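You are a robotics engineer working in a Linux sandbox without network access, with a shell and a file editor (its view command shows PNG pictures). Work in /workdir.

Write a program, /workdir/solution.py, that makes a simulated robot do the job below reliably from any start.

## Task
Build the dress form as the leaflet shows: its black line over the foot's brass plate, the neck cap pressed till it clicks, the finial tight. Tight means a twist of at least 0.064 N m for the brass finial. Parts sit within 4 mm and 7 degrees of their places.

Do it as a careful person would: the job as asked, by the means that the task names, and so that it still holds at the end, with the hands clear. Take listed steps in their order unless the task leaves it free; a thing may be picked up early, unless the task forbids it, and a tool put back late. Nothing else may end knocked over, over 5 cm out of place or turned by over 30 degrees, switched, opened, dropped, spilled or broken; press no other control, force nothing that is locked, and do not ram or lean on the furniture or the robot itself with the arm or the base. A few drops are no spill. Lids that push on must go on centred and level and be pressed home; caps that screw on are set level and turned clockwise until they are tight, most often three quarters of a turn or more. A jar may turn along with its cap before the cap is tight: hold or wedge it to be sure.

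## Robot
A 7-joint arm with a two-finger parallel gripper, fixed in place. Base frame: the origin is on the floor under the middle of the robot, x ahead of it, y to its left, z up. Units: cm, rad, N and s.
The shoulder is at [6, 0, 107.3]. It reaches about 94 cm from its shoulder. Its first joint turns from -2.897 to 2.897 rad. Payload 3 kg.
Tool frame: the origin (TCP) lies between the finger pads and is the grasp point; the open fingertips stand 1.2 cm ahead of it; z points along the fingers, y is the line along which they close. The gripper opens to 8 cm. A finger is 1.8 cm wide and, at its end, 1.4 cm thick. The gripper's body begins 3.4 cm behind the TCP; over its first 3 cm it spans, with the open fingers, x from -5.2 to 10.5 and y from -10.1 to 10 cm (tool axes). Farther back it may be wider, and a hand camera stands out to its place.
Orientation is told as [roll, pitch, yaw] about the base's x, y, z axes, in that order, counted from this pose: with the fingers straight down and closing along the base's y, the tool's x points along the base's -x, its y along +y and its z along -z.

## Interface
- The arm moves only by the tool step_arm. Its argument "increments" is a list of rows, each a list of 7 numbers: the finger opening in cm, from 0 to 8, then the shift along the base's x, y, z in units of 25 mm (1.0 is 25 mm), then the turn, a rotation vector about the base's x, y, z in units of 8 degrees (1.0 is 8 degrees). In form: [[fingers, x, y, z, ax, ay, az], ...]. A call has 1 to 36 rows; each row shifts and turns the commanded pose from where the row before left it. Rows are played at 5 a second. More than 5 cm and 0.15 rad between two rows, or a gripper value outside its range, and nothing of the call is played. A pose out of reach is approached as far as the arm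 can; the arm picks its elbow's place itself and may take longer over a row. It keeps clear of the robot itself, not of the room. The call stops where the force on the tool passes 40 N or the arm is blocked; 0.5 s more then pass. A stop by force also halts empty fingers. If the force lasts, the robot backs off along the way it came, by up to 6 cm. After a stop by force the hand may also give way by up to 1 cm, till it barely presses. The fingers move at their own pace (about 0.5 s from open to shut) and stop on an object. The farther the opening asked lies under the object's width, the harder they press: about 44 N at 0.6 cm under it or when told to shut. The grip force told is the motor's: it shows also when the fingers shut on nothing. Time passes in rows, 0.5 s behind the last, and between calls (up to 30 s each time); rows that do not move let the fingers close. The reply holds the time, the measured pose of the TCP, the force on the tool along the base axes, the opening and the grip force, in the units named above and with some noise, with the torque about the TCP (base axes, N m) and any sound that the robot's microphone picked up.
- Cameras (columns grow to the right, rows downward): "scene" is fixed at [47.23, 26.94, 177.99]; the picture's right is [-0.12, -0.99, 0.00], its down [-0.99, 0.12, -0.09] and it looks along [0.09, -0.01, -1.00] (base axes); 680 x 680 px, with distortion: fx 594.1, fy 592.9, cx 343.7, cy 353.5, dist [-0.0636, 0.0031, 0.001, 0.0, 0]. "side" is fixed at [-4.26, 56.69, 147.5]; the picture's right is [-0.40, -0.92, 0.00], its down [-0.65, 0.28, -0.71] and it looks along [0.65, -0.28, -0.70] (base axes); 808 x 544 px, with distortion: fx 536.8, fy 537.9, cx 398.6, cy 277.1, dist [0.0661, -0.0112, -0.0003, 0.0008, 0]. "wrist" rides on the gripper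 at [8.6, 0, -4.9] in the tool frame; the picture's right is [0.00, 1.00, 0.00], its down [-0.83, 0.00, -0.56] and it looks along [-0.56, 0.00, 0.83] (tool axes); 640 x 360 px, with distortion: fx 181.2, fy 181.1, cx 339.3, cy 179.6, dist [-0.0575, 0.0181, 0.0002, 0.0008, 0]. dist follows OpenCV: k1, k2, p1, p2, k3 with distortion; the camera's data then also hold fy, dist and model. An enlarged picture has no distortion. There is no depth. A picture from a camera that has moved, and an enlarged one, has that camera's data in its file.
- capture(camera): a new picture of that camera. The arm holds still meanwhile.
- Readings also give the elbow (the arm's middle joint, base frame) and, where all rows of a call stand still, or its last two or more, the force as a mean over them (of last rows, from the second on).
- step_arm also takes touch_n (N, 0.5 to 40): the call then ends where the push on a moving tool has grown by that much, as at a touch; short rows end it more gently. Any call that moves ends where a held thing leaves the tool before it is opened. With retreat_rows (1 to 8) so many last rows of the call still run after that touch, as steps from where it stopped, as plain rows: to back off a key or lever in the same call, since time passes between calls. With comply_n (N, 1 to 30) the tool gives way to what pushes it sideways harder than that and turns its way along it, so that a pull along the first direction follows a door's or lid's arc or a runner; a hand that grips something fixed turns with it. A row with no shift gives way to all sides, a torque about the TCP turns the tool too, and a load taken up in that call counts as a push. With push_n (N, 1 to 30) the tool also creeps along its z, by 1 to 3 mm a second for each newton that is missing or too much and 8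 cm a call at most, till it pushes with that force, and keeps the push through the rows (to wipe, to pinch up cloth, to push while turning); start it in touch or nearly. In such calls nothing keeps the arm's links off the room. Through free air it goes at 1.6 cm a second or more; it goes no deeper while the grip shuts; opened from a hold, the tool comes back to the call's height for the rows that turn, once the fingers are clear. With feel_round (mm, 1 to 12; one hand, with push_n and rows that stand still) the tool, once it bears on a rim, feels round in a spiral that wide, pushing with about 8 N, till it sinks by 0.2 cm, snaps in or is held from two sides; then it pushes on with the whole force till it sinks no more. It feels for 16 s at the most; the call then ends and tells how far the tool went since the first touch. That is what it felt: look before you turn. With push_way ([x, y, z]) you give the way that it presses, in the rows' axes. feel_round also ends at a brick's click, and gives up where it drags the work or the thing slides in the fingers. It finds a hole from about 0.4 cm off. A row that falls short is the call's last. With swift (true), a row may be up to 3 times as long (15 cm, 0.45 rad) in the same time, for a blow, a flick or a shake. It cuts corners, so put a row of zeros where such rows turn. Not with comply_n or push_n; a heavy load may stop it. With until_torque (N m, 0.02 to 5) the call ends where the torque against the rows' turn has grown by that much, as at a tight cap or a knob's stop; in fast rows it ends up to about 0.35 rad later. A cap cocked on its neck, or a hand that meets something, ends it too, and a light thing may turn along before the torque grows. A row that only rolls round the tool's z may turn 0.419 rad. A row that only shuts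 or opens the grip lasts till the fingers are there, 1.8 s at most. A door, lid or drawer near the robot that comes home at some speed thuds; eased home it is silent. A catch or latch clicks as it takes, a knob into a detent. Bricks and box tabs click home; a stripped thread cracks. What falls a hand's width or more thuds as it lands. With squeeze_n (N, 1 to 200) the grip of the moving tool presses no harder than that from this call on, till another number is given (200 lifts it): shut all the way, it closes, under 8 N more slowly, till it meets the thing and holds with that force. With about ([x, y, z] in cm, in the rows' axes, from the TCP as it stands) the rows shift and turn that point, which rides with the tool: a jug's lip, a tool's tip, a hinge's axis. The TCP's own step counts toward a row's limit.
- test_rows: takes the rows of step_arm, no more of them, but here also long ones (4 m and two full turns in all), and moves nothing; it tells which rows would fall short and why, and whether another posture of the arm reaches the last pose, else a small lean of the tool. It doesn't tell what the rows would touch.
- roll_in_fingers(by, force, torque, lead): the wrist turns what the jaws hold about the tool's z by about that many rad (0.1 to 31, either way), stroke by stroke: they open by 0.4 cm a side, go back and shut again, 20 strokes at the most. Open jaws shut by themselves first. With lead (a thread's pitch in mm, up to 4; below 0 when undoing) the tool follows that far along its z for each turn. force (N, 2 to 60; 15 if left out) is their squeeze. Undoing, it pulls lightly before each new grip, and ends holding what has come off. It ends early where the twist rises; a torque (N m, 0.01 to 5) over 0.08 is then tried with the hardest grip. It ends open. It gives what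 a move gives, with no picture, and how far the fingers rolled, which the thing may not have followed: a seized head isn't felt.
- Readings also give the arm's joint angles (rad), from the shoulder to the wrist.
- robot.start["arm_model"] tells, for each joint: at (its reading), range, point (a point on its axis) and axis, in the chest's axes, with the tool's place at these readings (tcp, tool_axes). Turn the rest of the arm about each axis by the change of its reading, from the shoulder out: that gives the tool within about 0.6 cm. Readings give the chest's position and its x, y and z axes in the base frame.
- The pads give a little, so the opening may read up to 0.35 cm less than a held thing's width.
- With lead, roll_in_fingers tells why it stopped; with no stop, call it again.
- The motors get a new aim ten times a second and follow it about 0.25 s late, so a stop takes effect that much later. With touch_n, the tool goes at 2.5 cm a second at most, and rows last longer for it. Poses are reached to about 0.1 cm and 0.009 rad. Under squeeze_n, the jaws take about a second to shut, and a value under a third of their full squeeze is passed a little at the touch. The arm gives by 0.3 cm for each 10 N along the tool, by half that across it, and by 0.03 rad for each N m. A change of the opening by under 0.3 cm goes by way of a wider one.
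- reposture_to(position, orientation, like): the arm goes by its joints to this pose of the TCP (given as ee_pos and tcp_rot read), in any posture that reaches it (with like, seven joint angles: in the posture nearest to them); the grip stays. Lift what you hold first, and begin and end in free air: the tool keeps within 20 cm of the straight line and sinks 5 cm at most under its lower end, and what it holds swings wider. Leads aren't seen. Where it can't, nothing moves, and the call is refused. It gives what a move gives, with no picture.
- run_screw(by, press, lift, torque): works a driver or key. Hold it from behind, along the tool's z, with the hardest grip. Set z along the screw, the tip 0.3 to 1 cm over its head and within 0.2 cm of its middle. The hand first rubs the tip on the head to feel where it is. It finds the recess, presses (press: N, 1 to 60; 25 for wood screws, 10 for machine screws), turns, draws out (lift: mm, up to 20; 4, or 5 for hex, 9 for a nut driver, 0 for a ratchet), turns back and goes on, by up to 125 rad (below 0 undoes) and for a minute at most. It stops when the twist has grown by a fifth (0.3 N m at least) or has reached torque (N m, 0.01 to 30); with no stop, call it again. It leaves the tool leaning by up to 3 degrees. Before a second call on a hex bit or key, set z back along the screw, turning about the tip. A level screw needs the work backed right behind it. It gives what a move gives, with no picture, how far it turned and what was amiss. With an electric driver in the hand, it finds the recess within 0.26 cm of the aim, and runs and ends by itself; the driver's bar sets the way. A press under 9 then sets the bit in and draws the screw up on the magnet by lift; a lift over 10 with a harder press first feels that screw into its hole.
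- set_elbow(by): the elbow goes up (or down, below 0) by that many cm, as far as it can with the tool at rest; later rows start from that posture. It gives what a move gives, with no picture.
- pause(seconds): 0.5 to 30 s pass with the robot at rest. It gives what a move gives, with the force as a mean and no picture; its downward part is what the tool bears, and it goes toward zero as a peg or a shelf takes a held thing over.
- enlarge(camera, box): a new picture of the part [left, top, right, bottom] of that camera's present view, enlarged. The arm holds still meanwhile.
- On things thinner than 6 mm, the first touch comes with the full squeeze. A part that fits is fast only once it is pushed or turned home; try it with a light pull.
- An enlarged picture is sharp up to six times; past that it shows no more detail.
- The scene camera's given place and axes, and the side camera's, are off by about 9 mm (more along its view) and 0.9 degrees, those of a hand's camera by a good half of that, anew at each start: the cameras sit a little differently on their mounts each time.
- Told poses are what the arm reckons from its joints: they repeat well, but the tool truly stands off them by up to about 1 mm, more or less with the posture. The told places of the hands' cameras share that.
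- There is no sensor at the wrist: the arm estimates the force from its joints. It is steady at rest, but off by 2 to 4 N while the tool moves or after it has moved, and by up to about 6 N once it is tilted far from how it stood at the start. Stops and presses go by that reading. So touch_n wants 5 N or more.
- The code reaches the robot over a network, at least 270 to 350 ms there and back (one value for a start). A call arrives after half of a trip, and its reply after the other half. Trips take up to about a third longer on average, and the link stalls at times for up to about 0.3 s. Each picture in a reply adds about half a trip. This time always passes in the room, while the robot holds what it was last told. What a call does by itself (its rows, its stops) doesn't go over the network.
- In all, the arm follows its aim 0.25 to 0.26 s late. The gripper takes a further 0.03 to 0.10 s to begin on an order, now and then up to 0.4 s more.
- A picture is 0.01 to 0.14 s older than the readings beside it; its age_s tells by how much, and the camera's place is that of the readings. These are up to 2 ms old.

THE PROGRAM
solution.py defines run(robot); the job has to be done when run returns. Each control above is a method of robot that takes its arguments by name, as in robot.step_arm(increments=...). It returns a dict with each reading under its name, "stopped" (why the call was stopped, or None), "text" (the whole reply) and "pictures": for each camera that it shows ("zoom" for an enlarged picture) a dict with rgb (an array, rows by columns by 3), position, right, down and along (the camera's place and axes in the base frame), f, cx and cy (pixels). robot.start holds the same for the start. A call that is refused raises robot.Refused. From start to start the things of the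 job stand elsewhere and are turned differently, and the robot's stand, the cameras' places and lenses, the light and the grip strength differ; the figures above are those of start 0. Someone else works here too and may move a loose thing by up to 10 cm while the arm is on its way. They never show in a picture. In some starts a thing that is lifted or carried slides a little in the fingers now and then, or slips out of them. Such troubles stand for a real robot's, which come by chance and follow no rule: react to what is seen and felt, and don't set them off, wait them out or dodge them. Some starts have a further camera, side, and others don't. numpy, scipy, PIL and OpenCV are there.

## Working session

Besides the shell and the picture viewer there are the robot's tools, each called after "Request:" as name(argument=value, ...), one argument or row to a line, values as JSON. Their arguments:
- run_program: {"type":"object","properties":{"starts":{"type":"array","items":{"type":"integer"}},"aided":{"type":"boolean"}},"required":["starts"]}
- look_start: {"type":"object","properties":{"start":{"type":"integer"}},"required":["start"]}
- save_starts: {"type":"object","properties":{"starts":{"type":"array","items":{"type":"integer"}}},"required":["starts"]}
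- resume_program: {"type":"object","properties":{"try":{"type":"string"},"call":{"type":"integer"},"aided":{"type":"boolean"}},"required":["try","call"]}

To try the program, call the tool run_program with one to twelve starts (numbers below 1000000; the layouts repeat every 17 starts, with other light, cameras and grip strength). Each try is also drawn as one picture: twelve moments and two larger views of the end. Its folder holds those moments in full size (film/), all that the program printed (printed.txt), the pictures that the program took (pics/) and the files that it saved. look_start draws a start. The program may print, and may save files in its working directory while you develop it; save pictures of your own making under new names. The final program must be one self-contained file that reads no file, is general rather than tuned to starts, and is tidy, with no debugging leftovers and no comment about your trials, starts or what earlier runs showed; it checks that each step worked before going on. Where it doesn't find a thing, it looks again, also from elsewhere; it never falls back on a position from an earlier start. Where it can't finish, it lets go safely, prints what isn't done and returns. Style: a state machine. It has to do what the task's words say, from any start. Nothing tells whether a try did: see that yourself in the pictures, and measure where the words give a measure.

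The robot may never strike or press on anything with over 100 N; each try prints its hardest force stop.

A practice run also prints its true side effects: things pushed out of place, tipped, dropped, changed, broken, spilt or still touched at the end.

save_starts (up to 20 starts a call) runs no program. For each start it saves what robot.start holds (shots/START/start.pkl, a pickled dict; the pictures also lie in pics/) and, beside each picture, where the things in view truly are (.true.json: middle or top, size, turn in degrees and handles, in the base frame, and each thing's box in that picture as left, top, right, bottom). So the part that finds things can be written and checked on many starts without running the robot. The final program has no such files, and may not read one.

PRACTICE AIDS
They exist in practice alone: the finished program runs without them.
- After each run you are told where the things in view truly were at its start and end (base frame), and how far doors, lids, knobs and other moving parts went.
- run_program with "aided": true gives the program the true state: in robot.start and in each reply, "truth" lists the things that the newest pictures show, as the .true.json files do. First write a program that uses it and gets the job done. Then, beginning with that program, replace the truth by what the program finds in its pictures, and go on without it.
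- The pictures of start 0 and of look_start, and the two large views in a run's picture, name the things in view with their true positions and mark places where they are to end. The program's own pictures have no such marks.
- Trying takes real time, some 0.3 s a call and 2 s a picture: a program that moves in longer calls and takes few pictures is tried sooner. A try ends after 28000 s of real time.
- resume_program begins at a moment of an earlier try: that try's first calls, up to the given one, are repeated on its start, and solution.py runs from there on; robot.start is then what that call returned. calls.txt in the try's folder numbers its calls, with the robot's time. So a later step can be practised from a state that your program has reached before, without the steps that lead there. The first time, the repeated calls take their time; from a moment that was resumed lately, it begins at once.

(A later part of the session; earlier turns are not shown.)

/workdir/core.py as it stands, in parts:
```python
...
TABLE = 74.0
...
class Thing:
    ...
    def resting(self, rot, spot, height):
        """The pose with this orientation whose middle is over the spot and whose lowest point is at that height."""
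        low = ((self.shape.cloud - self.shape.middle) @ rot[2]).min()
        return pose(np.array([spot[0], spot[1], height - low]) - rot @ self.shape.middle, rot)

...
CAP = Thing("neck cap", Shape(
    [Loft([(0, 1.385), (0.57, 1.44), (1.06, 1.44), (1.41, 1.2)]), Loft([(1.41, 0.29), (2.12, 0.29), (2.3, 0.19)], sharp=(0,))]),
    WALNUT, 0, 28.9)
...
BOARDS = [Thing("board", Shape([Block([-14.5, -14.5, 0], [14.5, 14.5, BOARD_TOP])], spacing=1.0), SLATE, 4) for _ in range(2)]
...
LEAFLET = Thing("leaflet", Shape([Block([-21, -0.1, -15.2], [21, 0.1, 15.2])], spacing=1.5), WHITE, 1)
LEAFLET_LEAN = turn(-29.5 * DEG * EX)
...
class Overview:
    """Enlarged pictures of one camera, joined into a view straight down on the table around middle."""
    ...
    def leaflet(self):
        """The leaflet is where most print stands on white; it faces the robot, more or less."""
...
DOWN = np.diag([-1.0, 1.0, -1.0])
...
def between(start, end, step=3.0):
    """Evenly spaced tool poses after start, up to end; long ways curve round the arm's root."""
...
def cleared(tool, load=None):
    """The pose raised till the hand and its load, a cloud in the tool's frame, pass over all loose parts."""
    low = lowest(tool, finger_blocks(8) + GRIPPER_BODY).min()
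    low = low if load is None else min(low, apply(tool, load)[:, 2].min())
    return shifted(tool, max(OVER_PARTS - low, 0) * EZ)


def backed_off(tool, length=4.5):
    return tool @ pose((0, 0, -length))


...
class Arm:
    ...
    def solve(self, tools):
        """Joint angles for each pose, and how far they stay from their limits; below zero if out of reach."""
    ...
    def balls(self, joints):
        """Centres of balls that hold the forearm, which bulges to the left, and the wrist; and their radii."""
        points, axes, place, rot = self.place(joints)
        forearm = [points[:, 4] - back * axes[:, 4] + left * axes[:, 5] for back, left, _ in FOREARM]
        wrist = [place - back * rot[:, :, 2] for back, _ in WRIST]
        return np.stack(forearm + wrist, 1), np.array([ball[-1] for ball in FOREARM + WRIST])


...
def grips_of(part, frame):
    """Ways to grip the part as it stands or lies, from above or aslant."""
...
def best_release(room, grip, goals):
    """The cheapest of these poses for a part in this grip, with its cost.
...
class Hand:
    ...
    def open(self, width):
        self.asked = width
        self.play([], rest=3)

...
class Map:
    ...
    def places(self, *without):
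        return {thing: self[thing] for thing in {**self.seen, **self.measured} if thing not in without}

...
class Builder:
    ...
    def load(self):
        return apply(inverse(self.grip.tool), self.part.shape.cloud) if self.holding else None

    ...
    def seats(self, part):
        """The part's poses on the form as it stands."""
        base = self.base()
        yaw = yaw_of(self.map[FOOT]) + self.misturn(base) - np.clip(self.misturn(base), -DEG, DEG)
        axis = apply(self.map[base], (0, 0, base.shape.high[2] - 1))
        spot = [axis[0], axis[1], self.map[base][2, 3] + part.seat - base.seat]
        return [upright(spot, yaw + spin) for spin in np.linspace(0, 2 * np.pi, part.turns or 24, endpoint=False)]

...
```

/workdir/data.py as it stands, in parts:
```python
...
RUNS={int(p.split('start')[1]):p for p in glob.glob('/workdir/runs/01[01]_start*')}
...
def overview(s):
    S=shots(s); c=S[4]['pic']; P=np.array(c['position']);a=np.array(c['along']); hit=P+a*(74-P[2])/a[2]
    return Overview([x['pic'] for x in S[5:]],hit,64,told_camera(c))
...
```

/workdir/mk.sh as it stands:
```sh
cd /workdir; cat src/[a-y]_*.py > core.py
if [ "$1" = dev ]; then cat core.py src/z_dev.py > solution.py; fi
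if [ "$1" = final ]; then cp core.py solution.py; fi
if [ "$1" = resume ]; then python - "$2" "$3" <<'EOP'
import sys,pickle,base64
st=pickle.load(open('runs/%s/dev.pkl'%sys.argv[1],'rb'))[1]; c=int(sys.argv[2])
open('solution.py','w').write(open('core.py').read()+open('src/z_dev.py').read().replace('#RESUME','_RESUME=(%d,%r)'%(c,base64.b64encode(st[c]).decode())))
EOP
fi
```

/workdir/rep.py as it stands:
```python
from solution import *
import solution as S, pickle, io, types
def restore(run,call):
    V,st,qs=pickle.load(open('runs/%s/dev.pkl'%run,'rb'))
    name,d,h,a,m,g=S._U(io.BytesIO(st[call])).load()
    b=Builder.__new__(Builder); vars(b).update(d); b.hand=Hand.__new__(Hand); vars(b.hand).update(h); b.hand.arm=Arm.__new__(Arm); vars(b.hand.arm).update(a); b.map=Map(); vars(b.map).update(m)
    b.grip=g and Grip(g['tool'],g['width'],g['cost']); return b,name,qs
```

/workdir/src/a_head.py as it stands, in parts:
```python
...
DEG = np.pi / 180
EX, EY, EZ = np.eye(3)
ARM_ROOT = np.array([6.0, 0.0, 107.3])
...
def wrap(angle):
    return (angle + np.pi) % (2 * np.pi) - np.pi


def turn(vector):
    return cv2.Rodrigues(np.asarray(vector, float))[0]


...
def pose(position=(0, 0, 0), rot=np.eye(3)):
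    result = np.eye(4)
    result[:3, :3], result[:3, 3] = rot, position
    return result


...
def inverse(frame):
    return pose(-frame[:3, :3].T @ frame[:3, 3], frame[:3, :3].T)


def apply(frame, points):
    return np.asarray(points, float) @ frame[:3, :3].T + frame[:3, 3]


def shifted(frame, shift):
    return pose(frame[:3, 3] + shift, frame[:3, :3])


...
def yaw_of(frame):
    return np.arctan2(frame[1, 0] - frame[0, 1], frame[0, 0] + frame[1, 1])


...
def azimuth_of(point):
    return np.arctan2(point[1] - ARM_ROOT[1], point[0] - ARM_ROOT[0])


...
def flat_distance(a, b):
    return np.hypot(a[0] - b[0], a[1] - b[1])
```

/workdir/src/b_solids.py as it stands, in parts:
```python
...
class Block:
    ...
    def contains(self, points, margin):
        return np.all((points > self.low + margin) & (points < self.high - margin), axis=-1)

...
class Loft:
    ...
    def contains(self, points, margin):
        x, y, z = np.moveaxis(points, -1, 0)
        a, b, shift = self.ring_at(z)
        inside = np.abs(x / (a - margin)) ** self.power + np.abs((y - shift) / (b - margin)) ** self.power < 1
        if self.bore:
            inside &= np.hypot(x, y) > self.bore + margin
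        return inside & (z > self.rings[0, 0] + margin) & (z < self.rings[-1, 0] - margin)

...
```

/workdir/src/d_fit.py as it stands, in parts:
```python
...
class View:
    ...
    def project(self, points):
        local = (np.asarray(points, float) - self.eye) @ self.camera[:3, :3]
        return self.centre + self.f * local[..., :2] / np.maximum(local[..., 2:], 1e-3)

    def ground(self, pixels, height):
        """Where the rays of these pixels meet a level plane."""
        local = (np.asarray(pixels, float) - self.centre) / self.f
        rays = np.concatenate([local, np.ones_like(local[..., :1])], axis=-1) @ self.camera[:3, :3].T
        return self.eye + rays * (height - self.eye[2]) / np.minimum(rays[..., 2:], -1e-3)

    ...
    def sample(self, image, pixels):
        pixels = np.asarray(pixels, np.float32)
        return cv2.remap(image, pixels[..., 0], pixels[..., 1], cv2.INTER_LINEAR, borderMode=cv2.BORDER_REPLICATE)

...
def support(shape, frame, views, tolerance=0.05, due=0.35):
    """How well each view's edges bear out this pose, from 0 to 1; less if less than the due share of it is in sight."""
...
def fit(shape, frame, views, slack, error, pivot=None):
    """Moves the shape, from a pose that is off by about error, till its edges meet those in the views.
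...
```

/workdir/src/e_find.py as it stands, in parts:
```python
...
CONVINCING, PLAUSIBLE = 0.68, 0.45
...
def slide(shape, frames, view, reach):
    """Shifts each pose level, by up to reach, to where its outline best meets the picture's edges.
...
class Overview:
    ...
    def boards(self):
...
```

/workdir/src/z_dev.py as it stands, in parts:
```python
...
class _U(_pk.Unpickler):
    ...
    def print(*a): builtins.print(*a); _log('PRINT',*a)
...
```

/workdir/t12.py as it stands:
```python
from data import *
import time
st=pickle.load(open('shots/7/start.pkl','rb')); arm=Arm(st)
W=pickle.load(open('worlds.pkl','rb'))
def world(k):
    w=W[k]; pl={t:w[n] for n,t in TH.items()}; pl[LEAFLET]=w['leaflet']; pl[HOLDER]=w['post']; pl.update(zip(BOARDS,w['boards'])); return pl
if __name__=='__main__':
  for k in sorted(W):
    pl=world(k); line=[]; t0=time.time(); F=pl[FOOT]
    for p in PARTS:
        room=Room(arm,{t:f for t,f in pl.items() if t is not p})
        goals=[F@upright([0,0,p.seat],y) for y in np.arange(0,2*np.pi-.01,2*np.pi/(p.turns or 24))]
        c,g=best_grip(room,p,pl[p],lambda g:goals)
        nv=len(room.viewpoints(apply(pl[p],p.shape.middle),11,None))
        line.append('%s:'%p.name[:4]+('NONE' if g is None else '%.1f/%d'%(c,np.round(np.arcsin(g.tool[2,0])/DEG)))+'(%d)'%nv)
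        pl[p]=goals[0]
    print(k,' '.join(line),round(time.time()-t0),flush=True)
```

```bash
cd /workdir && cat > t19.py <<'EOF'
from rep import *
import glob,sys
rows=[]
for d in sorted(glob.glob('runs/%s_start*'%sys.argv[1])):
    run=d.split('/')[1]; V,st,qs=pickle.load(open(d+'/dev.pkl','rb')); calls=sorted(st); cache={}
    prev=None
    for c,p,rot,q,el,t in qs:
        k=max([x for x in calls if x<c],default=calls[0])
        if k not in cache: b,name,_=(lambda r:r)(restore(run,k)) ; pl={t:f for t,f in b.map.places(*BOARDS).items() if t in b.built or t is LEAFLET}; cache={k:(b,name,cKDTree(np.concatenate([apply(f,t.shape.cloud) for t,f in pl.items()])) if pl else None)}
        b,name,tree=cache[k]
        tool=pose(p,Rotation.from_euler('xyz',rot).as_matrix()@DOWN); q=np.array(q); ideal=b.hand.arm.solve([tool])[0][0]
        cen,r=b.hand.arm.balls(np.array([q,ideal])); g=(tree.query(cen)[0]-r).min(1) if tree else [99,99]
        if prev is not None:
            path=b.hand.arm.solve([prev[0]]+between(prev[0],tool))[0]
            rows.append((run,c,name,np.abs(q-ideal).max(),q[2],path[:,5].min(),np.abs(np.diff(path[:,4])).sum(),g[0],g[1],flat_distance(p,ARM_ROOT),q[1]))
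        prev=(tool,q)
pickle.dump(rows,open('t19.pkl','wb'))
for r in rows:
    if abs(r[4])>0.55 or r[7]<1.5: print(r[0][4:],r[1],r[2],'dq %.2f j3 %.2f minj6 %.2f j5travel %.2f gap %.1f ideal %.1f r %.0f j2 %.2f'%r[3:])
A=np.array([r[3:] for r in rows]); print(len(A),'min j6 percentiles',np.percentile(A[:,2],[0.5,1,2,5,10]))
EOF
sed -i 's/    V,st,qs=pickle.load(open(.runs\/%s\/dev.pkl.%run,.rb.))/    V,st,qs=_load(run)/' rep.py && cat >> rep.py <<'EOF'
import functools
@functools.lru_cache(2)
def _load(run): return pickle.load(open('runs/%s/dev.pkl'%run,'rb'))
EOF
time python t19.py 020
```

```text
start136 62 INSPECT dq 0.67 j3 -0.68 minj6 0.34 j5travel 0.52 gap 18.2 ideal 18.3 r 64 j2 0.61
start136 94 INSPECT dq 0.60 j3 -0.61 minj6 0.46 j5travel 0.68 gap 18.7 ideal 18.8 r 63 j2 0.47
start136 259 SEEK dq 0.78 j3 -0.56 minj6 1.27 j5travel 0.03 gap 55.5 ideal 68.5 r 36 j2 -0.78
start136 260 SEEK dq 0.78 j3 -0.57 minj6 1.39 j5travel 0.00 gap 55.5 ideal 68.5 r 36 j2 -0.78
start136 261 SEEK dq 0.78 j3 -0.57 minj6 1.39 j5travel 0.00 gap 55.5 ideal 68.5 r 36 j2 -0.78
start136 262 RECOVER dq 0.78 j3 -0.57 minj6 1.39 j5travel 0.00 gap 55.5 ideal 68.5 r 36 j2 -0.78
start136 263 RECOVER dq 0.81 j3 -0.56 minj6 1.39 j5travel 0.00 gap 55.5 ideal 69.8 r 36 j2 -0.78
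start136 264 RECOVER dq 0.81 j3 -0.56 minj6 1.46 j5travel 0.00 gap 55.5 ideal 69.8 r 36 j2 -0.78
start136 265 RECOVER dq 0.81 j3 -0.56 minj6 1.46 j5travel 0.00 gap 55.5 ideal 69.8 r 36 j2 -0.78
start136 266 RECOVER dq 0.81 j3 -0.56 minj6 1.46 j5travel 0.00 gap 55.5 ideal 69.8 r 36 j2 -0.78
start136 267 RECOVER dq 0.81 j3 -0.56 minj6 1.46 j5travel 0.00 gap 55.5 ideal 69.8 r 36 j2 -0.78
start136 268 RECOVER dq 0.81 j3 -0.56 minj6 1.46 j5travel 0.00 gap 55.5 ideal 69.8 r 36 j2 -0.78
start136 269 RECOVER dq 0.81 j3 -0.56 minj6 1.46 j5travel 0.00 gap 55.5 ideal 69.8 r 36 j2 -0.78
start136 270 RECOVER dq 0.81 j3 -0.56 minj6 1.46 j5travel 0.00 gap 55.5 ideal 69.8 r 36 j2 -0.78
start136 271 RECOVER dq 0.81 j3 -0.56 minj6 1.46 j5travel 0.00 gap 55.5 ideal 69.8 r 36 j2 -0.78
start136 272 RECOVER dq 0.81 j3 -0.56 minj6 1.46 j5travel 0.00 gap 55.5 ideal 69.8 r 36 j2 -0.78
start136 273 RECOVER dq 0.81 j3 -0.56 minj6 1.46 j5travel 0.00 gap 55.5 ideal 69.8 r 36 j2 -0.78
start136 274 RECOVER dq 0.81 j3 -0.56 minj6 1.46 j5travel 0.00 gap 55.5 ideal 69.8 r 36 j2 -0.78
start136 275 RECOVER dq 0.81 j3 -0.56 minj6 1.46 j5travel 0.00 gap 55.5 ideal 69.8 r 36 j2 -0.78
start136 276 RECOVER dq 0.81 j3 -0.56 minj6 1.46 j5travel 0.00 gap 55.5 ideal 69.8 r 36 j2 -0.78
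start136 277 RECOVER dq 0.81 j3 -0.56 minj6 1.46 j5travel 0.00 gap 55.5 ideal 69.8 r 36 j2 -0.78
start136 278 RECOVER dq 0.81 j3 -0.56 minj6 1.46 j5travel 0.00 gap 55.5 ideal 69.8 r 36 j2 -0.78
start136 279 RECOVER dq 0.81 j3 -0.56 minj6 1.46 j5travel 0.00 gap 55.5 ideal 69.8 r 36 j2 -0.78
start136 280 RECOVER dq 0.81 j3 -0.56 minj6 1.46 j5travel 0.00 gap 55.5 ideal 69.8 r 36 j2 -0.78
start136 281 RECOVER dq 0.81 j3 -0.56 minj6 1.46 j5travel 0.00 gap 55.5 ideal 69.8 r 36 j2 -0.78
start136 282 RECOVER dq 0.81 j3 -0.56 minj6 1.46 j5travel 0.00 gap 55.5 ideal 69.8 r 36 j2 -0.78
start136 283 RECOVER dq 0.81 j3 -0.56 minj6 1.46 j5travel 0.00 gap 55.5 ideal 69.8 r 36 j2 -0.78
start136 284 RECOVER dq 0.81 j3 -0.56 minj6 1.46 j5travel 0.00 gap 55.5 ideal 69.8 r 36 j2 -0.78
start136 285 RECOVER dq 0.81 j3 -0.56 minj6 1.46 j5travel 0.00 gap 55.5 ideal 69.8 r 36 j2 -0.78
start136 286 RECOVER dq 0.81 j3 -0.56 minj6 1.46 j5travel 0.00 gap 55.5 ideal 69.8 r 36 j2 -0.78
start136 287 RECOVER dq 0.81 j3 -0.56 minj6 1.46 j5travel 0.00 gap 55.5 ideal 69.8 r 36 j2 -0.78
start136 288 RECOVER dq 0.81 j3 -0.56 minj6 1.46 j5travel 0.00 gap 55.5 ideal 69.8 r 36 j2 -0.78
start136 289 RECOVER dq 0.81 j3 -0.56 minj6 1.46 j5travel 0.00 gap 55.5 ideal 69.8 r 36 j2 -0.78
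start136 290 RECOVER dq 0.81 j3 -0.56 minj6 1.46 j5travel 0.00 gap 55.5 ideal 69.8 r 36 j2 -0.78
start136 291 RECOVER dq 0.81 j3 -0.56 minj6 1.46 j5travel 0.00 gap 55.5 ideal 69.8 r 36 j2 -0.78
start136 292 RECOVER dq 0.81 j3 -0.56 minj6 1.46 j5travel 0.00 gap 55.5 ideal 69.8 r 36 j2 -0.78
start136 293 RECOVER dq 0.81 j3 -0.56 minj6 1.46 j5travel 0.00 gap 55.5 ideal 69.8 r 36 j2 -0.78
start136 294 RECOVER dq 0.81 j3 -0.56 minj6 1.46 j5travel 0.00 gap 55.5 ideal 69.8 r 36 j2 -0.78
start136 295 RECOVER dq 0.81 j3 -0.56 minj6 1.46 j5travel 0.00 gap 55.5 ideal 69.8 r 36 j2 -0.78
start136 296 RECOVER dq 0.81 j3 -0.56 minj6 1.46 j5travel 0.00 gap 55.5 ideal 69.8 r 36 j2 -0.78
start136 297 RECOVER dq 0.81 j3 -0.56 minj6 1.46 j5travel 0.00 gap 55.5 ideal 69.8 r 36 j2 -0.78
start136 298 RECOVER dq 0.81 j3 -0.56 minj6 1.46 j5travel 0.00 gap 55.5 ideal 69.8 r 36 j2 -0.78
start136 299 RECOVER dq 0.81 j3 -0.56 minj6 1.46 j5travel 0.00 gap 55.5 ideal 69.8 r 36 j2 -0.78
start136 300 RECOVER dq 0.81 j3 -0.56 minj6 1.46 j5travel 0.00 gap 55.5 ideal 69.8 r 36 j2 -0.78
start136 301 RECOVER dq 0.81 j3 -0.56 minj6 1.46 j5travel 0.00 gap 55.5 ideal 69.8 r 36 j2 -0.78
start136 302 RECOVER dq 0.81 j3 -0.56 minj6 1.46 j5travel 0.00 gap 55.5 ideal 69.8 r 36 j2 -0.78
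start136 303 RECOVER dq 0.81 j3 -0.56 minj6 1.46 j5travel 0.00 gap 55.5 ideal 69.8 r 36 j2 -0.78
start136 304 RECOVER dq 0.81 j3 -0.56 minj6 1.46 j5travel 0.00 gap 55.5 ideal 69.8 r 36 j2 -0.78
start136 305 RECOVER dq 0.81 j3 -0.56 minj6 1.46 j5travel 0.00 gap 55.5 ideal 69.8 r 36 j2 -0.78
start136 306 RECOVER dq 0.81 j3 -0.56 minj6 1.46 j5travel 0.00 gap 55.5 ideal 69.8 r 36 j2 -0.78
start136 307 RECOVER dq 0.81 j3 -0.56 minj6 1.46 j5travel 0.00 gap 55.5 ideal 69.8 r 36 j2 -0.78
start136 308 RECOVER dq 0.81 j3 -0.56 minj6 1.46 j5travel 0.00 gap 55.5 ideal 69.8 r 36 j2 -0.78
start136 309 RECOVER dq 0.81 j3 -0.56 minj6 1.46 j5travel 0.00 gap 55.5 ideal 69.8 r 36 j2 -0.78
start136 310 RECOVER dq 0.81 j3 -0.56 minj6 1.46 j5travel 0.00 gap 55.5 ideal 69.8 r 36 j2 -0.78
start136 311 RECOVER dq 0.81 j3 -0.56 minj6 1.46 j5travel 0.00 gap 55.5 ideal 69.8 r 36 j2 -0.78
start136 312 RECOVER dq 0.81 j3 -0.56 minj6 1.46 j5travel 0.00 gap 55.5 ideal 69.8 r 36 j2 -0.78
start136 313 RECOVER dq 0.81 j3 -0.56 minj6 1.46 j5travel 0.00 gap 55.5 ideal 69.8 r 36 j2 -0.78
start136 314 RECOVER dq 0.81 j3 -0.56 minj6 1.46 j5travel 0.00 gap 55.5 ideal 69.8 r 36 j2 -0.78
start136 315 RECOVER dq 0.81 j3 -0.56 minj6 1.46 j5travel 0.00 gap 55.5 ideal 69.8 r 36 j2 -0.78
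start136 316 RECOVER dq 0.81 j3 -0.56 minj6 1.46 j5travel 0.00 gap 55.5 ideal 69.8 r 36 j2 -0.78
start136 317 RECOVER dq 0.81 j3 -0.56 minj6 1.46 j5travel 0.00 gap 55.5 ideal 69.8 r 36 j2 -0.78
start136 318 RECOVER dq 0.81 j3 -0.56 minj6 1.46 j5travel 0.00 gap 55.5 ideal 69.8 r 36 j2 -0.78
start136 319 RECOVER dq 0.81 j3 -0.56 minj6 1.46 j5travel 0.00 gap 55.5 ideal 69.8 r 36 j2 -0.78
start136 320 RECOVER dq 0.81 j3 -0.56 minj6 1.46 j5travel 0.00 gap 55.5 ideal 69.8 r 36 j2 -0.78
start136 321 RECOVER dq 0.81 j3 -0.56 minj6 1.46 j5travel 0.00 gap 55.5 ideal 69.8 r 36 j2 -0.78
start137 30 CALIBRATE dq 0.72 j3 -0.74 minj6 0.99 j5travel 0.36 gap 24.5 ideal 24.5 r 70 j2 0.76
start139 125 INSPECT dq 0.55 j3 0.55 minj6 0.11 j5travel 1.47 gap 33.3 ideal 33.4 r 41 j2 0.01
start139 126 INSPECT dq 0.55 j3 0.55 minj6 0.16 j5travel 0.00 gap 33.4 ideal 33.4 r 41 j2 0.01
start139 275 INSPECT dq 0.59 j3 0.60 minj6 0.43 j5travel 0.73 gap 16.6 ideal 16.5 r 63 j2 0.51
start139 352 INSPECT dq 1.00 j3 -0.93 minj6 0.14 j5travel 0.86 gap 4.1 ideal 10.6 r 52 j2 0.46
start141 134 INSPECT dq 0.61 j3 0.60 minj6 0.25 j5travel 0.61 gap 24.8 ideal 24.8 r 35 j2 -0.14
start141 322 INSPECT dq 0.81 j3 0.73 minj6 0.17 j5travel 1.14 gap 31.2 ideal 28.3 r 50 j2 0.30
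start141 367 INSPECT dq 1.26 j3 -1.26 minj6 0.04 j5travel 1.75 gap 18.1 ideal 18.1 r 36 j2 -0.23
start143 169 INSPECT dq 0.64 j3 0.64 minj6 0.43 j5travel 0.46 gap 11.9 ideal 11.9 r 66 j2 0.61
start143 204 INSPECT dq 0.72 j3 -0.66 minj6 0.57 j5travel 0.55 gap 10.6 ideal 13.6 r 71 j2 0.75
start143 382 VERIFY dq 0.60 j3 0.59 minj6 0.54 j5travel 0.83 gap 17.5 ideal 17.5 r 55 j2 -0.30
start144 23 CALIBRATE dq 0.66 j3 -0.65 minj6 -0.01 j5travel 0.91 gap 29.4 ideal 29.4 r 53 j2 0.37
start144 32 CALIBRATE dq 0.59 j3 -0.60 minj6 0.81 j5travel 0.12 gap 26.1 ideal 26.1 r 56 j2 0.44
start144 85 INSPECT dq 0.64 j3 0.63 minj6 0.72 j5travel 0.16 gap 24.3 ideal 24.3 r 63 j2 0.49
start145 24 SEEK dq 0.74 j3 0.60 minj6 1.44 j5travel 0.07 gap 99.0 ideal 99.0 r 43 j2 -0.47
start145 31 CALIBRATE dq 1.03 j3 -0.68 minj6 1.44 j5travel 0.02 gap 99.0 ideal 99.0 r 35 j2 -0.94
start145 35 CALIBRATE dq 0.90 j3 -0.56 minj6 0.12 j5travel 0.95 gap 99.0 ideal 99.0 r 40 j2 -0.41
start145 118 SEEK dq 0.78 j3 -0.56 minj6 1.40 j5travel 0.05 gap 65.4 ideal 73.7 r 36 j2 -0.77
start145 119 SEEK dq 0.78 j3 -0.56 minj6 1.41 j5travel 0.00 gap 65.4 ideal 73.7 r 36 j2 -0.77
start145 120 SEEK dq 0.78 j3 -0.56 minj6 1.41 j5travel 0.00 gap 65.4 ideal 73.7 r 36 j2 -0.77
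start145 121 RECOVER dq 0.78 j3 -0.56 minj6 1.41 j5travel 0.00 gap 65.4 ideal 73.7 r 36 j2 -0.77
start145 123 INSPECT dq 1.01 j3 -0.98 minj6 0.88 j5travel 0.09 gap 52.7 ideal 52.8 r 51 j2 -0.24
start145 163 GRASP dq 0.60 j3 -0.60 minj6 0.69 j5travel 0.12 gap 22.9 ideal 23.0 r 59 j2 0.45
start145 220 INSPECT dq 0.67 j3 -0.63 minj6 0.81 j5travel 0.43 gap 19.9 ideal 19.9 r 80 j2 1.04
start145 249 INSPECT dq 0.60 j3 0.61 minj6 0.47 j5travel 0.61 gap 26.6 ideal 28.8 r 67 j2 0.63
start145 393 INSPECT dq 1.76 j3 -0.85 minj6 -0.06 j5travel 1.99 gap -6.9 ideal 4.2 r 63 j2 0.78
start146 103 INSPECT dq 0.66 j3 -0.63 minj6 0.53 j5travel 0.42 gap 12.2 ideal 12.2 r 76 j2 0.98
start146 335 GRASP dq 0.69 j3 -0.63 minj6 0.34 j5travel 0.90 gap 16.6 ideal 21.3 r 54 j2 0.42
start146 444 VERIFY dq 0.85 j3 0.81 minj6 0.58 j5travel 0.93 gap 17.6 ideal 17.5 r 56 j2 -0.14
start147 256 INSPECT dq 0.66 j3 -0.54 minj6 0.35 j5travel 0.46 gap 1.1 ideal 4.8 r 65 j2 0.59
start147 392 VERIFY dq 0.77 j3 0.73 minj6 0.64 j5travel 1.09 gap 17.4 ideal 17.4 r 51 j2 -0.49
start148 347 VERIFY dq 0.82 j3 0.78 minj6 0.57 j5travel 0.90 gap 17.7 ideal 17.6 r 56 j2 -0.13
start150 21 CALIBRATE dq 0.58 j3 -0.59 minj6 0.07 j5travel 0.97 gap 18.3 ideal 18.3 r 66 j2 0.69
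start150 122 INSPECT dq 0.62 j3 0.60 minj6 0.45 j5travel 0.51 gap 22.7 ideal 22.6 r 44 j2 0.11
start152 62 INSPECT dq 0.59 j3 0.58 minj6 0.09 j5travel 1.05 gap 23.5 ideal 23.5 r 46 j2 0.16
start152 187 INSPECT dq 0.63 j3 0.64 minj6 0.32 j5travel 0.69 gap 23.4 ideal 23.4 r 59 j2 0.43
start152 198 CARRY dq 0.60 j3 -0.59 minj6 0.86 j5travel 0.01 gap 18.3 ideal 18.4 r 62 j2 0.33
3565 min j6 percentiles [-0.01  0.03  0.08  0.21  0.32]
real	0m50.315s
user	0m49.255s
sys	0m0.115s
```

```bash
cd /workdir && python - <<'EOF'
from rep import *
b,name,qs=restore('020_start150',276)
for t,f in b.map.places().items(): print(t.name,f[:3,3],'%.0f'%(yaw_of(f)/DEG))
room=b.room(CAP); fr=b.map[CAP]
for g in sorted(grips_of(CAP,fr),key=lambda g:g.cost)[:12]:
    load=apply(inverse(g.tool),CAP.shape.cloud); t=fr@g.tool
    gaps,j,spare=room.gaps([t,backed_off(t),cleared(backed_off(t)),cleared(t,load)],g.opening)
    print('%.2f'%g.cost,gaps,spare,best_release(room,g,b.seats(CAP))[0],t[2,3])
import t12
print({t.name:f[:3,3] for t,f in t12.world(14).items() if 'board' in t.name or 'leaf' in t.name}, [f[:3,3] for t,f in t12.world(14).items() if 'board' in t.name])
EOF
ls runs/020_start136 runs/020_start145
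```

```text
leaflet [59.44 71.94 86.91] -45
board [74.03 20.69 74.  ] 44
board [37.97 56.85 74.  ] 51
foot [59.61 41.03 74.03] -112
finial [49.86 22.5  74.33] 0
neck cap [77.5  10.45 74.85] 1
holder [43.76 52.13 74.55] 141
pin cushion [59.61 41.05 76.41] 8
post [59.65 41.07 74.86] 68
oval plate [59.58 41.05 82.64] 68
hip section [59.64 41.05 83.53] -112
waist section [59.6  41.02 88.32] -112
bust section [59.63 41.05 92.93] -112
shoulder section [59.58 41.03 97.13] -111
0.02 [-3.17 -3.18 -3.18 -3.17] [0.76 0.84 0.88 0.88] 0.0009918055133627758 76.18213580006804
0.02 [-3.17 -3.18 -3.18 -3.17] [0.76 0.84 0.88 0.88] 0.00099180551336282 76.18213580006804
0.02 [-3.17 -3.18 -3.18 -3.17] [0.76 0.84 0.88 0.88] 0.00099180551336282 76.18213580006804
0.02 [-3.17 -3.18 -3.18 -3.17] [0.76 0.84 0.88 0.88] 0.0009918055133627758 76.18213580006804
0.02 [-3.17 -3.18 -3.18 -3.17] [0.76 0.84 0.88 0.88] 0.00099180551336282 76.18213580006804
0.02 [-3.17 -3.18 -3.18 -3.17] [0.76 0.84 0.88 0.88] 0.00099180551336282 76.18213580006804
0.02 [-3.17 -3.18 -3.18 -3.17] [0.76 0.84 0.88 0.88] 0.00099180551336282 76.18213580006804
0.02 [-3.17 -3.18 -3.18 -3.17] [0.76 0.84 0.88 0.88] 0.00099180551336282 76.18213580006804
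0.02 [-3.17 -3.18 -3.18 -3.17] [0.76 0.84 0.88 0.88] 0.00099180551336282 76.18213580006804
0.02 [-3.17 -3.18 -3.18 -3.17] [0.76 0.84 0.88 0.88] 0.00099180551336282 76.18213580006804
0.02 [-3.17 -3.18 -3.18 -3.17] [0.76 0.84 0.88 0.88] 0.0009919122350685128 76.18213580006804
0.02 [-3.17 -3.18 -3.18 -3.17] [0.65 0.65 0.65 0.65] 0.0009919122350685572 76.18213580006804
{'leaflet': array([73.93, 57.22, 87.7 ]), 'board': array([37.52, 56.73, 74.  ])} [array([74.64, 20.92, 74.  ]), array([37.52, 56.73, 74.  ])]
runs/020_start136:
calls.txt
dev.pkl
film
film.png
log.txt
overview_13.jpg
overview_235.jpg
overview_246.jpg
pics
printed.txt
solution.py

runs/020_start145:
calls.txt
dev.pkl
film
film.png
log.txt
overview_104.jpg
overview_115.jpg
overview_13.jpg
overview_23.jpg
pics
printed.txt
solution.py
```

```bash
cd /workdir && python - <<'EOF'
import cv2,numpy as np
ims=[cv2.resize(cv2.imread('runs/020_start%d/overview_13.jpg'%s),(660,660),interpolation=cv2.INTER_AREA) for s in (150,145,136)]
cv2.imwrite('v/m.png',np.hstack(ims))
EOF
```

```text
(no output)
```

View /workdir/v/m.png

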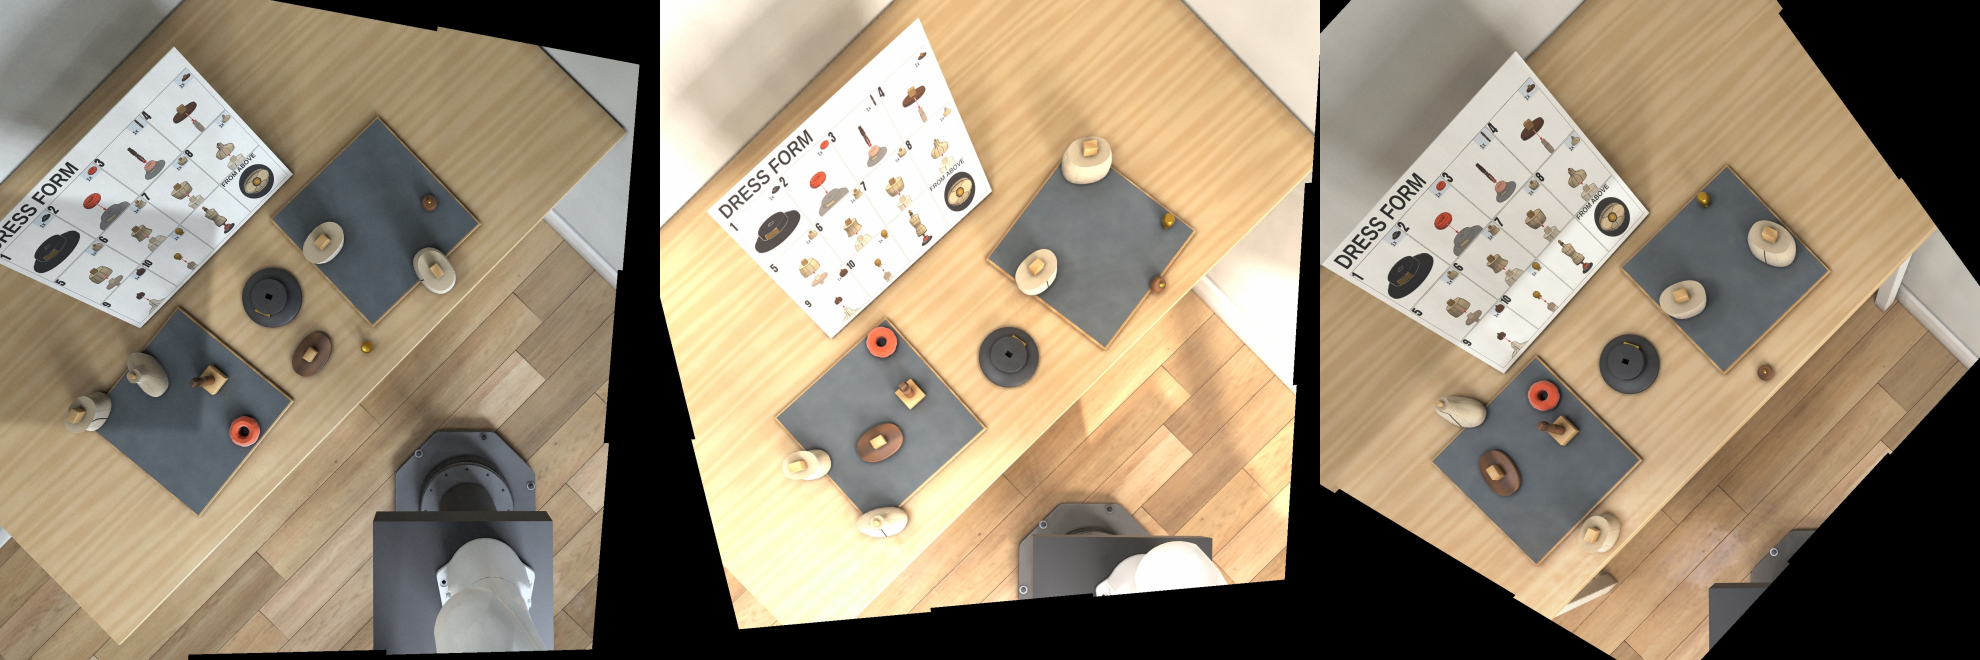

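```bash
cd /workdir && ls runs/020_start150/pics | head -24; cat runs/020_start150/pics/$(ls runs/020_start150/pics | grep zoom.json | head -1); ls -d runs/*/ | wc -l; for d in runs/01[6-9]* runs/02*; do echo -n "$d:$(ls $d/pics 2>/dev/null| grep -c zoom.png) "; done
```

```text
000_scene.json
000_scene.png
000_side.json
000_side.png
000_wrist.json
000_wrist.png
001_wrist.json
001_wrist.png
006_zoom.json
006_zoom.png
007_zoom.json
007_zoom.png
008_zoom.json
008_zoom.png
009_zoom.json
009_zoom.png
010_zoom.json
010_zoom.png
011_zoom.json
011_zoom.png
012_zoom.json
012_zoom.png
014_zoom.json
014_zoom.png
{"position": [50.04, 10.4, 179.68], "right": [0.9967, -0.0815, 0.0], "down": [-0.0801, -0.9799, -0.1825], "along": [0.0149, 0.1819, -0.9832], "f": 1623.3, "cx": 968.3, "cy": 997.5, "age_s": 0.045}57
runs/016_start119:0 runs/016_start120:0 runs/016_start121:0 runs/016_start122:0 runs/017_start119:108 runs/017_start120:128 runs/018_start121:105 runs/018_start122:137 runs/018_start123:99 runs/018_start125:150 runs/018_start127:106 runs/018_start132:103 runs/018_start134:103 runs/018_start135:19 runs/019_start134:5 runs/020_start136:81 runs/020_start137:106 runs/020_start139:112 runs/020_start141:132 runs/020_start143:99 runs/020_start144:112 runs/020_start145:145 runs/020_start146:131 runs/020_start147:100 runs/020_start148:96 runs/020_start150:118 runs/020_start152:101 
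```

```bash
cd /workdir && cat > ovset.py <<'EOF'
from data import *
import data
W=pickle.load(open('worlds.pkl','rb'))
def from_run(d):
    c=json.load(open(d+'/pics/000_scene.json')); P=np.array(c['position']);a=np.array(c['along']); mid=P+a*(74-P[2])/a[2]
    fn=sorted(glob.glob(d+'/overview_*.jpg'),key=lambda f:int(f.split('_')[-1][:-4]))[0]
    rgb=cv2.imread(fn)[:,:,::-1].copy(); down=pose(P,np.column_stack([-EY,-EX,-EZ])); f=14*(P[2]-TABLE)
    cx,cy=rgb.shape[0]/2-14*(mid-P)@down[:3,:2]
    return Overview([dict(rgb=rgb,f=f,cx=cx,cy=cy)],mid,64,down)
def sources():
    out=[(s,None) for s in sorted(RUNS)]
    for d in sorted(glob.glob('runs/01[78]_start*')+glob.glob('runs/0[2-9]*_start*')):
        if glob.glob(d+'/overview_13.jpg') or glob.glob(d+'/overview_1[1-5].jpg'): out.append((int(d.split('start')[1]),d))
    return out
def get(s,d): return data.overview(s) if d is None else from_run(d)
EOF
python - <<'EOF'
from ovset import *
np.set_printoptions(precision=1,suppress=True)
acc=[]
for s,d in sources():
    o=get(s,d); r=o.leaflet().get(LEAFLET); T=W[s%17]['leaflet']
    print(s,None if r is None else ((r-T)[:3,3],round(wrap(yaw_of(r)-yaw_of(T))/DEG),support(LEAFLET.shape,r,[o.view],0.3)),end=' ; ')
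    if r is not None and np.linalg.norm((r-T)[:3,3])<4:
        x,z=np.meshgrid(np.arange(-22,22,0.05),np.arange(16,-16,-0.05))
        acc.append(o.view.sample(o.view.rgb,o.view.project(apply(r,np.stack([x,0*x,z],-1)))))
cv2.imwrite('v/m.png',np.median(acc,axis=0).astype(np.uint8)[:,:,::-1])
EOF
```

```text
102 (array([ 0.9, -0.5,  0. ]), 0, array([0.9])) ; 103 (array([-3.3,  0.4,  0. ]), 0, array([1.])) ; 104 (array([0.2, 0.5, 0. ]), 0, array([0.9])) ; 105 (array([-0., -1.,  0.]), 0, array([0.9])) ; 106 (array([ 0.2, -2.3,  0. ]), 0, array([1.])) ; 107 (array([-0.3,  0.4,  0. ]), 0, array([0.9])) ; 108 (array([1.3, 0.9, 0. ]), 0, array([1.])) ; 109 (array([1.6, 0.7, 0. ]), 0, array([1.])) ; 110 (array([0.5, 0.7, 0. ]), 0, array([0.9])) ; 111 (array([-0.6,  1.2,  0. ]), 0, array([0.9])) ; 112 (array([-1.4, -0.3,  0. ]), 0, array([0.9])) ; 113 (array([-2.8, -2.3,  0. ]), 0, array([0.9])) ; 114 (array([ 1.1, -1.9,  0. ]), 0, array([0.9])) ; 115 (array([1. , 0.4, 0. ]), 0, array([0.9])) ; 116 (array([-1.1,  0.2,  0. ]), 0, array([0.9])) ; 117 (array([ 0.5, -0.3,  0. ]), 0, array([1.])) ; 118 (array([-0.8, -1.4,  0. ]), 0, array([0.9])) ; 119 (array([ 0.5,  1. , -0.4]), 0, array([0.9])) ; 120 (array([-14.2,  16.6,   2. ]), -2, array([0.6])) ; 121 (array([-1.4, -0.6,  0. ]), 0, array([0.9])) ; 122 (array([-6.9,  9.7, -0.8]), -2, array([0.6])) ; 123 (array([-2.6, -1.2, -1.6]), 0, array([0.8])) ; 125 (array([ 0.3,  0.8, -0.5]), 0, array([0.9])) ; 127 (array([-14.1,  15.7,  -0.2]), -1, array([0.6])) ; 132 (array([-0.8, -0.3,  1.6]), 0, array([0.9])) ; 134 (array([-1. ,  2.5,  1.1]), 0, array([0.7])) ; 135 (array([ 0.1, -0.8,  1.5]), 1, array([1.])) ; 136 (array([-10.8,   8.2,  -0.1]), 1, array([0.7])) ; 137 (array([-15. ,  17.6,  -0.1]), 0, array([0.6])) ; 139 (array([ 0. , -0.5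, -0.7]), 0, array([0.9])) ; 141 (array([-8.1,  5.7,  0.6]), 0, array([0.7])) ; 143 (array([-0.4, -0.6, -0.5]), 1, array([0.9])) ; 144 (array([-0.5, -1.2, -0.9]), 1, array([0.9])) ; 145 None ; 146 (array([ 0.9, -1.1, -0.5]), -1, array([0.9])) ; 147 (array([-0.3, -1.3,  1.7]), -1, array([0.9])) ; 148 (array([-0.8,  0.2, -0. ]), 0, array([0.7])) ; 150 (array([-16.5,  14.8,  -0.6]), -1, array([0.7])) ; 152 (array([-13.9,  15.9,   1.6]), -3, array([0.6])) ; 
```

View /workdir/v/m.png

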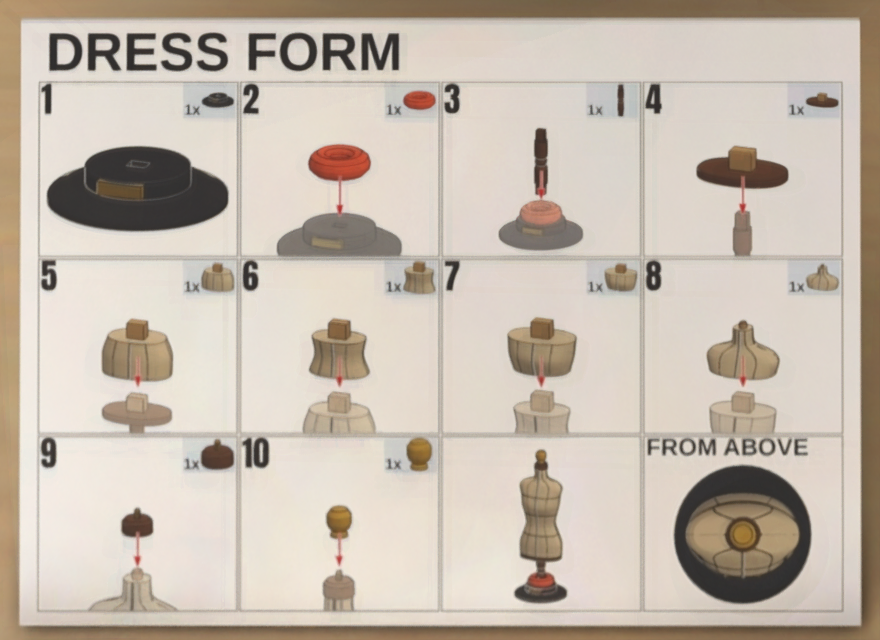

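```bash
cd /workdir && cat > ed.py <<'EOF'
def sub(path, old, new):
    path='/workdir/src/'+path; s=open(path).read()
    assert s.count(old)==1, (s.count(old),path,old)
    open(path,'w').write(s.replace(old,new))
def block(path, start, end, new):
    path='/workdir/src/'+path; s=open(path).read()
    a=s.index(start); b=s.index(end,a) if end else len(s)
    open(path,'w').write(s[:a]+new+s[b:])
EOF
python - <<'EOF'
from ed import *
block('e_find.py','    def leaflet(self):','def line_shows','''    def leaflet(self):
        """The leaflet covers what is white and near print; it faces the robot, more or less."""
        span = int(7 * self.PER_CM * self.COARSE)
        white = (self.tones[..., 0] > -0.25) & (self.tones[..., 2] < -0.2)
        ink = np.hypot(*self.field) * (cv2.blur(np.float32(white), (span // 2,) * 2) > 0.5)
        printed = np.float32(white) * np.minimum(cv2.blur(ink, (span, span)) / 0.08, 1)
        printed = cv2.copyMakeBorder(cv2.blur(printed, (span // 4,) * 2)[1:-1, 1:-1], 1, 1, 1, 1, cv2.BORDER_CONSTANT)
        peak = cv2.minMaxLoc(cv2.blur(printed, (5 * span,) * 2))[3]
        spot = self.view.ground(np.array(peak) / self.COARSE, TABLE + 12)
        face = np.array([(x, 0, z) for x in np.arange(-25, 26, 2.5) for z in np.arange(-18.75, 19, 2.5)])
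        weights = np.where(LEAFLET.shape.solids[0].contains(face, -0.01), 1.0, -1.0)
        shifts = np.array([(x, y, 0) for x in range(-20, 21, 2) for y in range(-20, 21, 2)])
        guesses = []
        for yaw in azimuth_of(spot) + np.arange(-135, -44, 3) * DEG:
            frame = LEAFLET.resting(turn(yaw * EZ) @ LEAFLET_LEAN, spot, TABLE)
            scores = self.view.sample(printed, self.view.project(apply(frame, face) + shifts[:, None]) * self.COARSE) @ weights
            guesses.append((scores.max(), shifted(frame, shifts[scores.argmax()])))
        frames = [frame for _, frame in sorted(guesses, key=lambda guess: -guess[0])[:10]]
        frame = fit(LEAFLET.shape, slide(LEAFLET.shape, frames, self.view, 5)[0][1], [self.view], [1, 1, 1, 0.02, 0.02, 0.02], 0.6)
        return {LEAFLET: frame} if support(LEAFLET.shape, frame, [self.view], 0.3)[0] > PLAUSIBLE else {}


''')
EOF
sh mk.sh dev; cat > t20.py <<'EOF'
from ovset import *
import time
np.set_printoptions(precision=1,suppress=True)
for s,d in sources():
    o=get(s,d); t=time.time(); r=o.leaflet().get(LEAFLET); T=W[s%17]['leaflet']
    print(s,None if r is None else '%.1f/%d/%.2f'%(np.linalg.norm((r-T)[:3,3]),round(wrap(yaw_of(r)-yaw_of(T))/DEG),support(LEAFLET.shape,r,[o.view],0.3)[0]),'b',[ '%.1f'%min(flat_distance(f[:3,3],B[:3,3]) for B in W[s%17]['boards']) for f in o.boards().values()],end=' ; ')
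print(time.time()-t)
EOF
python t20.py
```

```text
102 1.1/0/0.95 b ['1.1', '1.1'] ; 103 3.4/-1/0.94 b ['3.3', '3.3'] ; 104 0.5/0/0.94 b ['0.5', '0.5'] ; 105 1.0/0/0.95 b ['1.0', '1.0'] ; 106 2.7/0/0.91 b ['2.3', '2.3'] ; 107 0.5/0/0.94 b ['0.5', '0.5'] ; 108 1.6/1/0.96 b ['1.6', '1.6'] ; 109 1.7/0/0.96 b ['1.7', '1.7'] ; 110 0.9/0/0.92 b ['0.9', '0.9'] ; 111 1.3/0/0.95 b ['1.3', '1.3'] ; 112 1.4/0/0.90 b ['1.4', '1.4'] ; 113 3.6/0/0.94 b ['3.6', '3.6'] ; 114 None b ['2.2', '2.2'] ; 115 1.1/0/0.94 b ['1.1', '1.1'] ; 116 87.3/122/0.52 b ['1.2', '1.2'] ; 117 0.6/0/0.96 b ['0.6', '0.6'] ; 118 1.7/0/0.95 b ['1.7', '1.7'] ; 119 1.2/0/0.93 b ['1.2', '1.1'] ; 120 2.1/-2/0.94 b ['1.2', '2.4'] ; 121 1.5/0/0.94 b ['1.6', '1.1'] ; 122 None b ['2.3', '3.5'] ; 123 None b ['4.6', '4.6'] ; 125 1.4/0/0.89 b ['0.8', '1.3'] ; 127 0.8/0/0.96 b ['0.5', '0.9'] ; 132 76.1/-92/0.49 b ['0.6', '1.0'] ; 134 None b ['3.1', '3.3'] ; 135 1.6/1/0.95 b ['1.1', '0.5'] ; 136 2.5/1/0.95 b ['2.6', '2.1'] ; 137 None b ['2.3', '2.6'] ; 139 1.1/0/0.90 b ['1.4', '0.6'] ; 141 2.3/0/0.95 b ['2.6', '1.6'] ; 143 34.9/1/0.61 b ['1.2', '0.8'] ; 144 None b ['2.9'] ; 145 1.6/-1/0.93 b ['0.4', '0.6'] ; 146 1.5/-2/0.93 b ['0.1', '1.5'] ; 147 2.2/-1/0.92 b ['1.4', '2.5'] ; 148 1.5/0/0.95 b ['2.3', '1.3'] ; 150 None b ['1.9', '1.3'] ; 152 0.9/0/0.93 b ['0.4', '0.9'] ; 3.0357840061187744
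```

```bash
cd /workdir && python - <<'EOF'
from ovset import *
ims=[]
for s,d in sources():
    if s not in (114,116,122,132,143,150): continue
    self=get(s,d)
    span = int(7 * self.PER_CM * self.COARSE)
    white = (self.tones[..., 0] > -0.25) & (self.tones[..., 2] < -0.2)
    ink = np.hypot(*self.field) * (cv2.blur(np.float32(white), (span // 2,) * 2) > 0.5)
    printed = np.float32(white) * np.minimum(cv2.blur(ink, (span, span)) / 0.08, 1)
    print(s,self.table)
    a=cv2.resize(self.view.rgb[:,:,::-1],(320,320),interpolation=cv2.INTER_AREA)
    b=cv2.resize(np.dstack([white*255,np.clip(cv2.blur(ink,(span,span))*1000,0,255),printed*255]).astype(np.uint8),(320,320),interpolation=cv2.INTER_AREA)
    ims.append(np.vstack([a,b]))
cv2.imwrite('v/m.png',np.hstack(ims))
EOF
```

```text
114 [5.0425606  0.2820241  0.52635264]
116 [5.1623044  0.19874133 0.32848644]
122 [5.1086493  0.32336122 0.48925447]
132 [5.0830994  0.26854122 0.48941213]
143 [4.9707923 0.2777422 0.5163205]
150 [5.11129    0.16807427 0.38004446]
```

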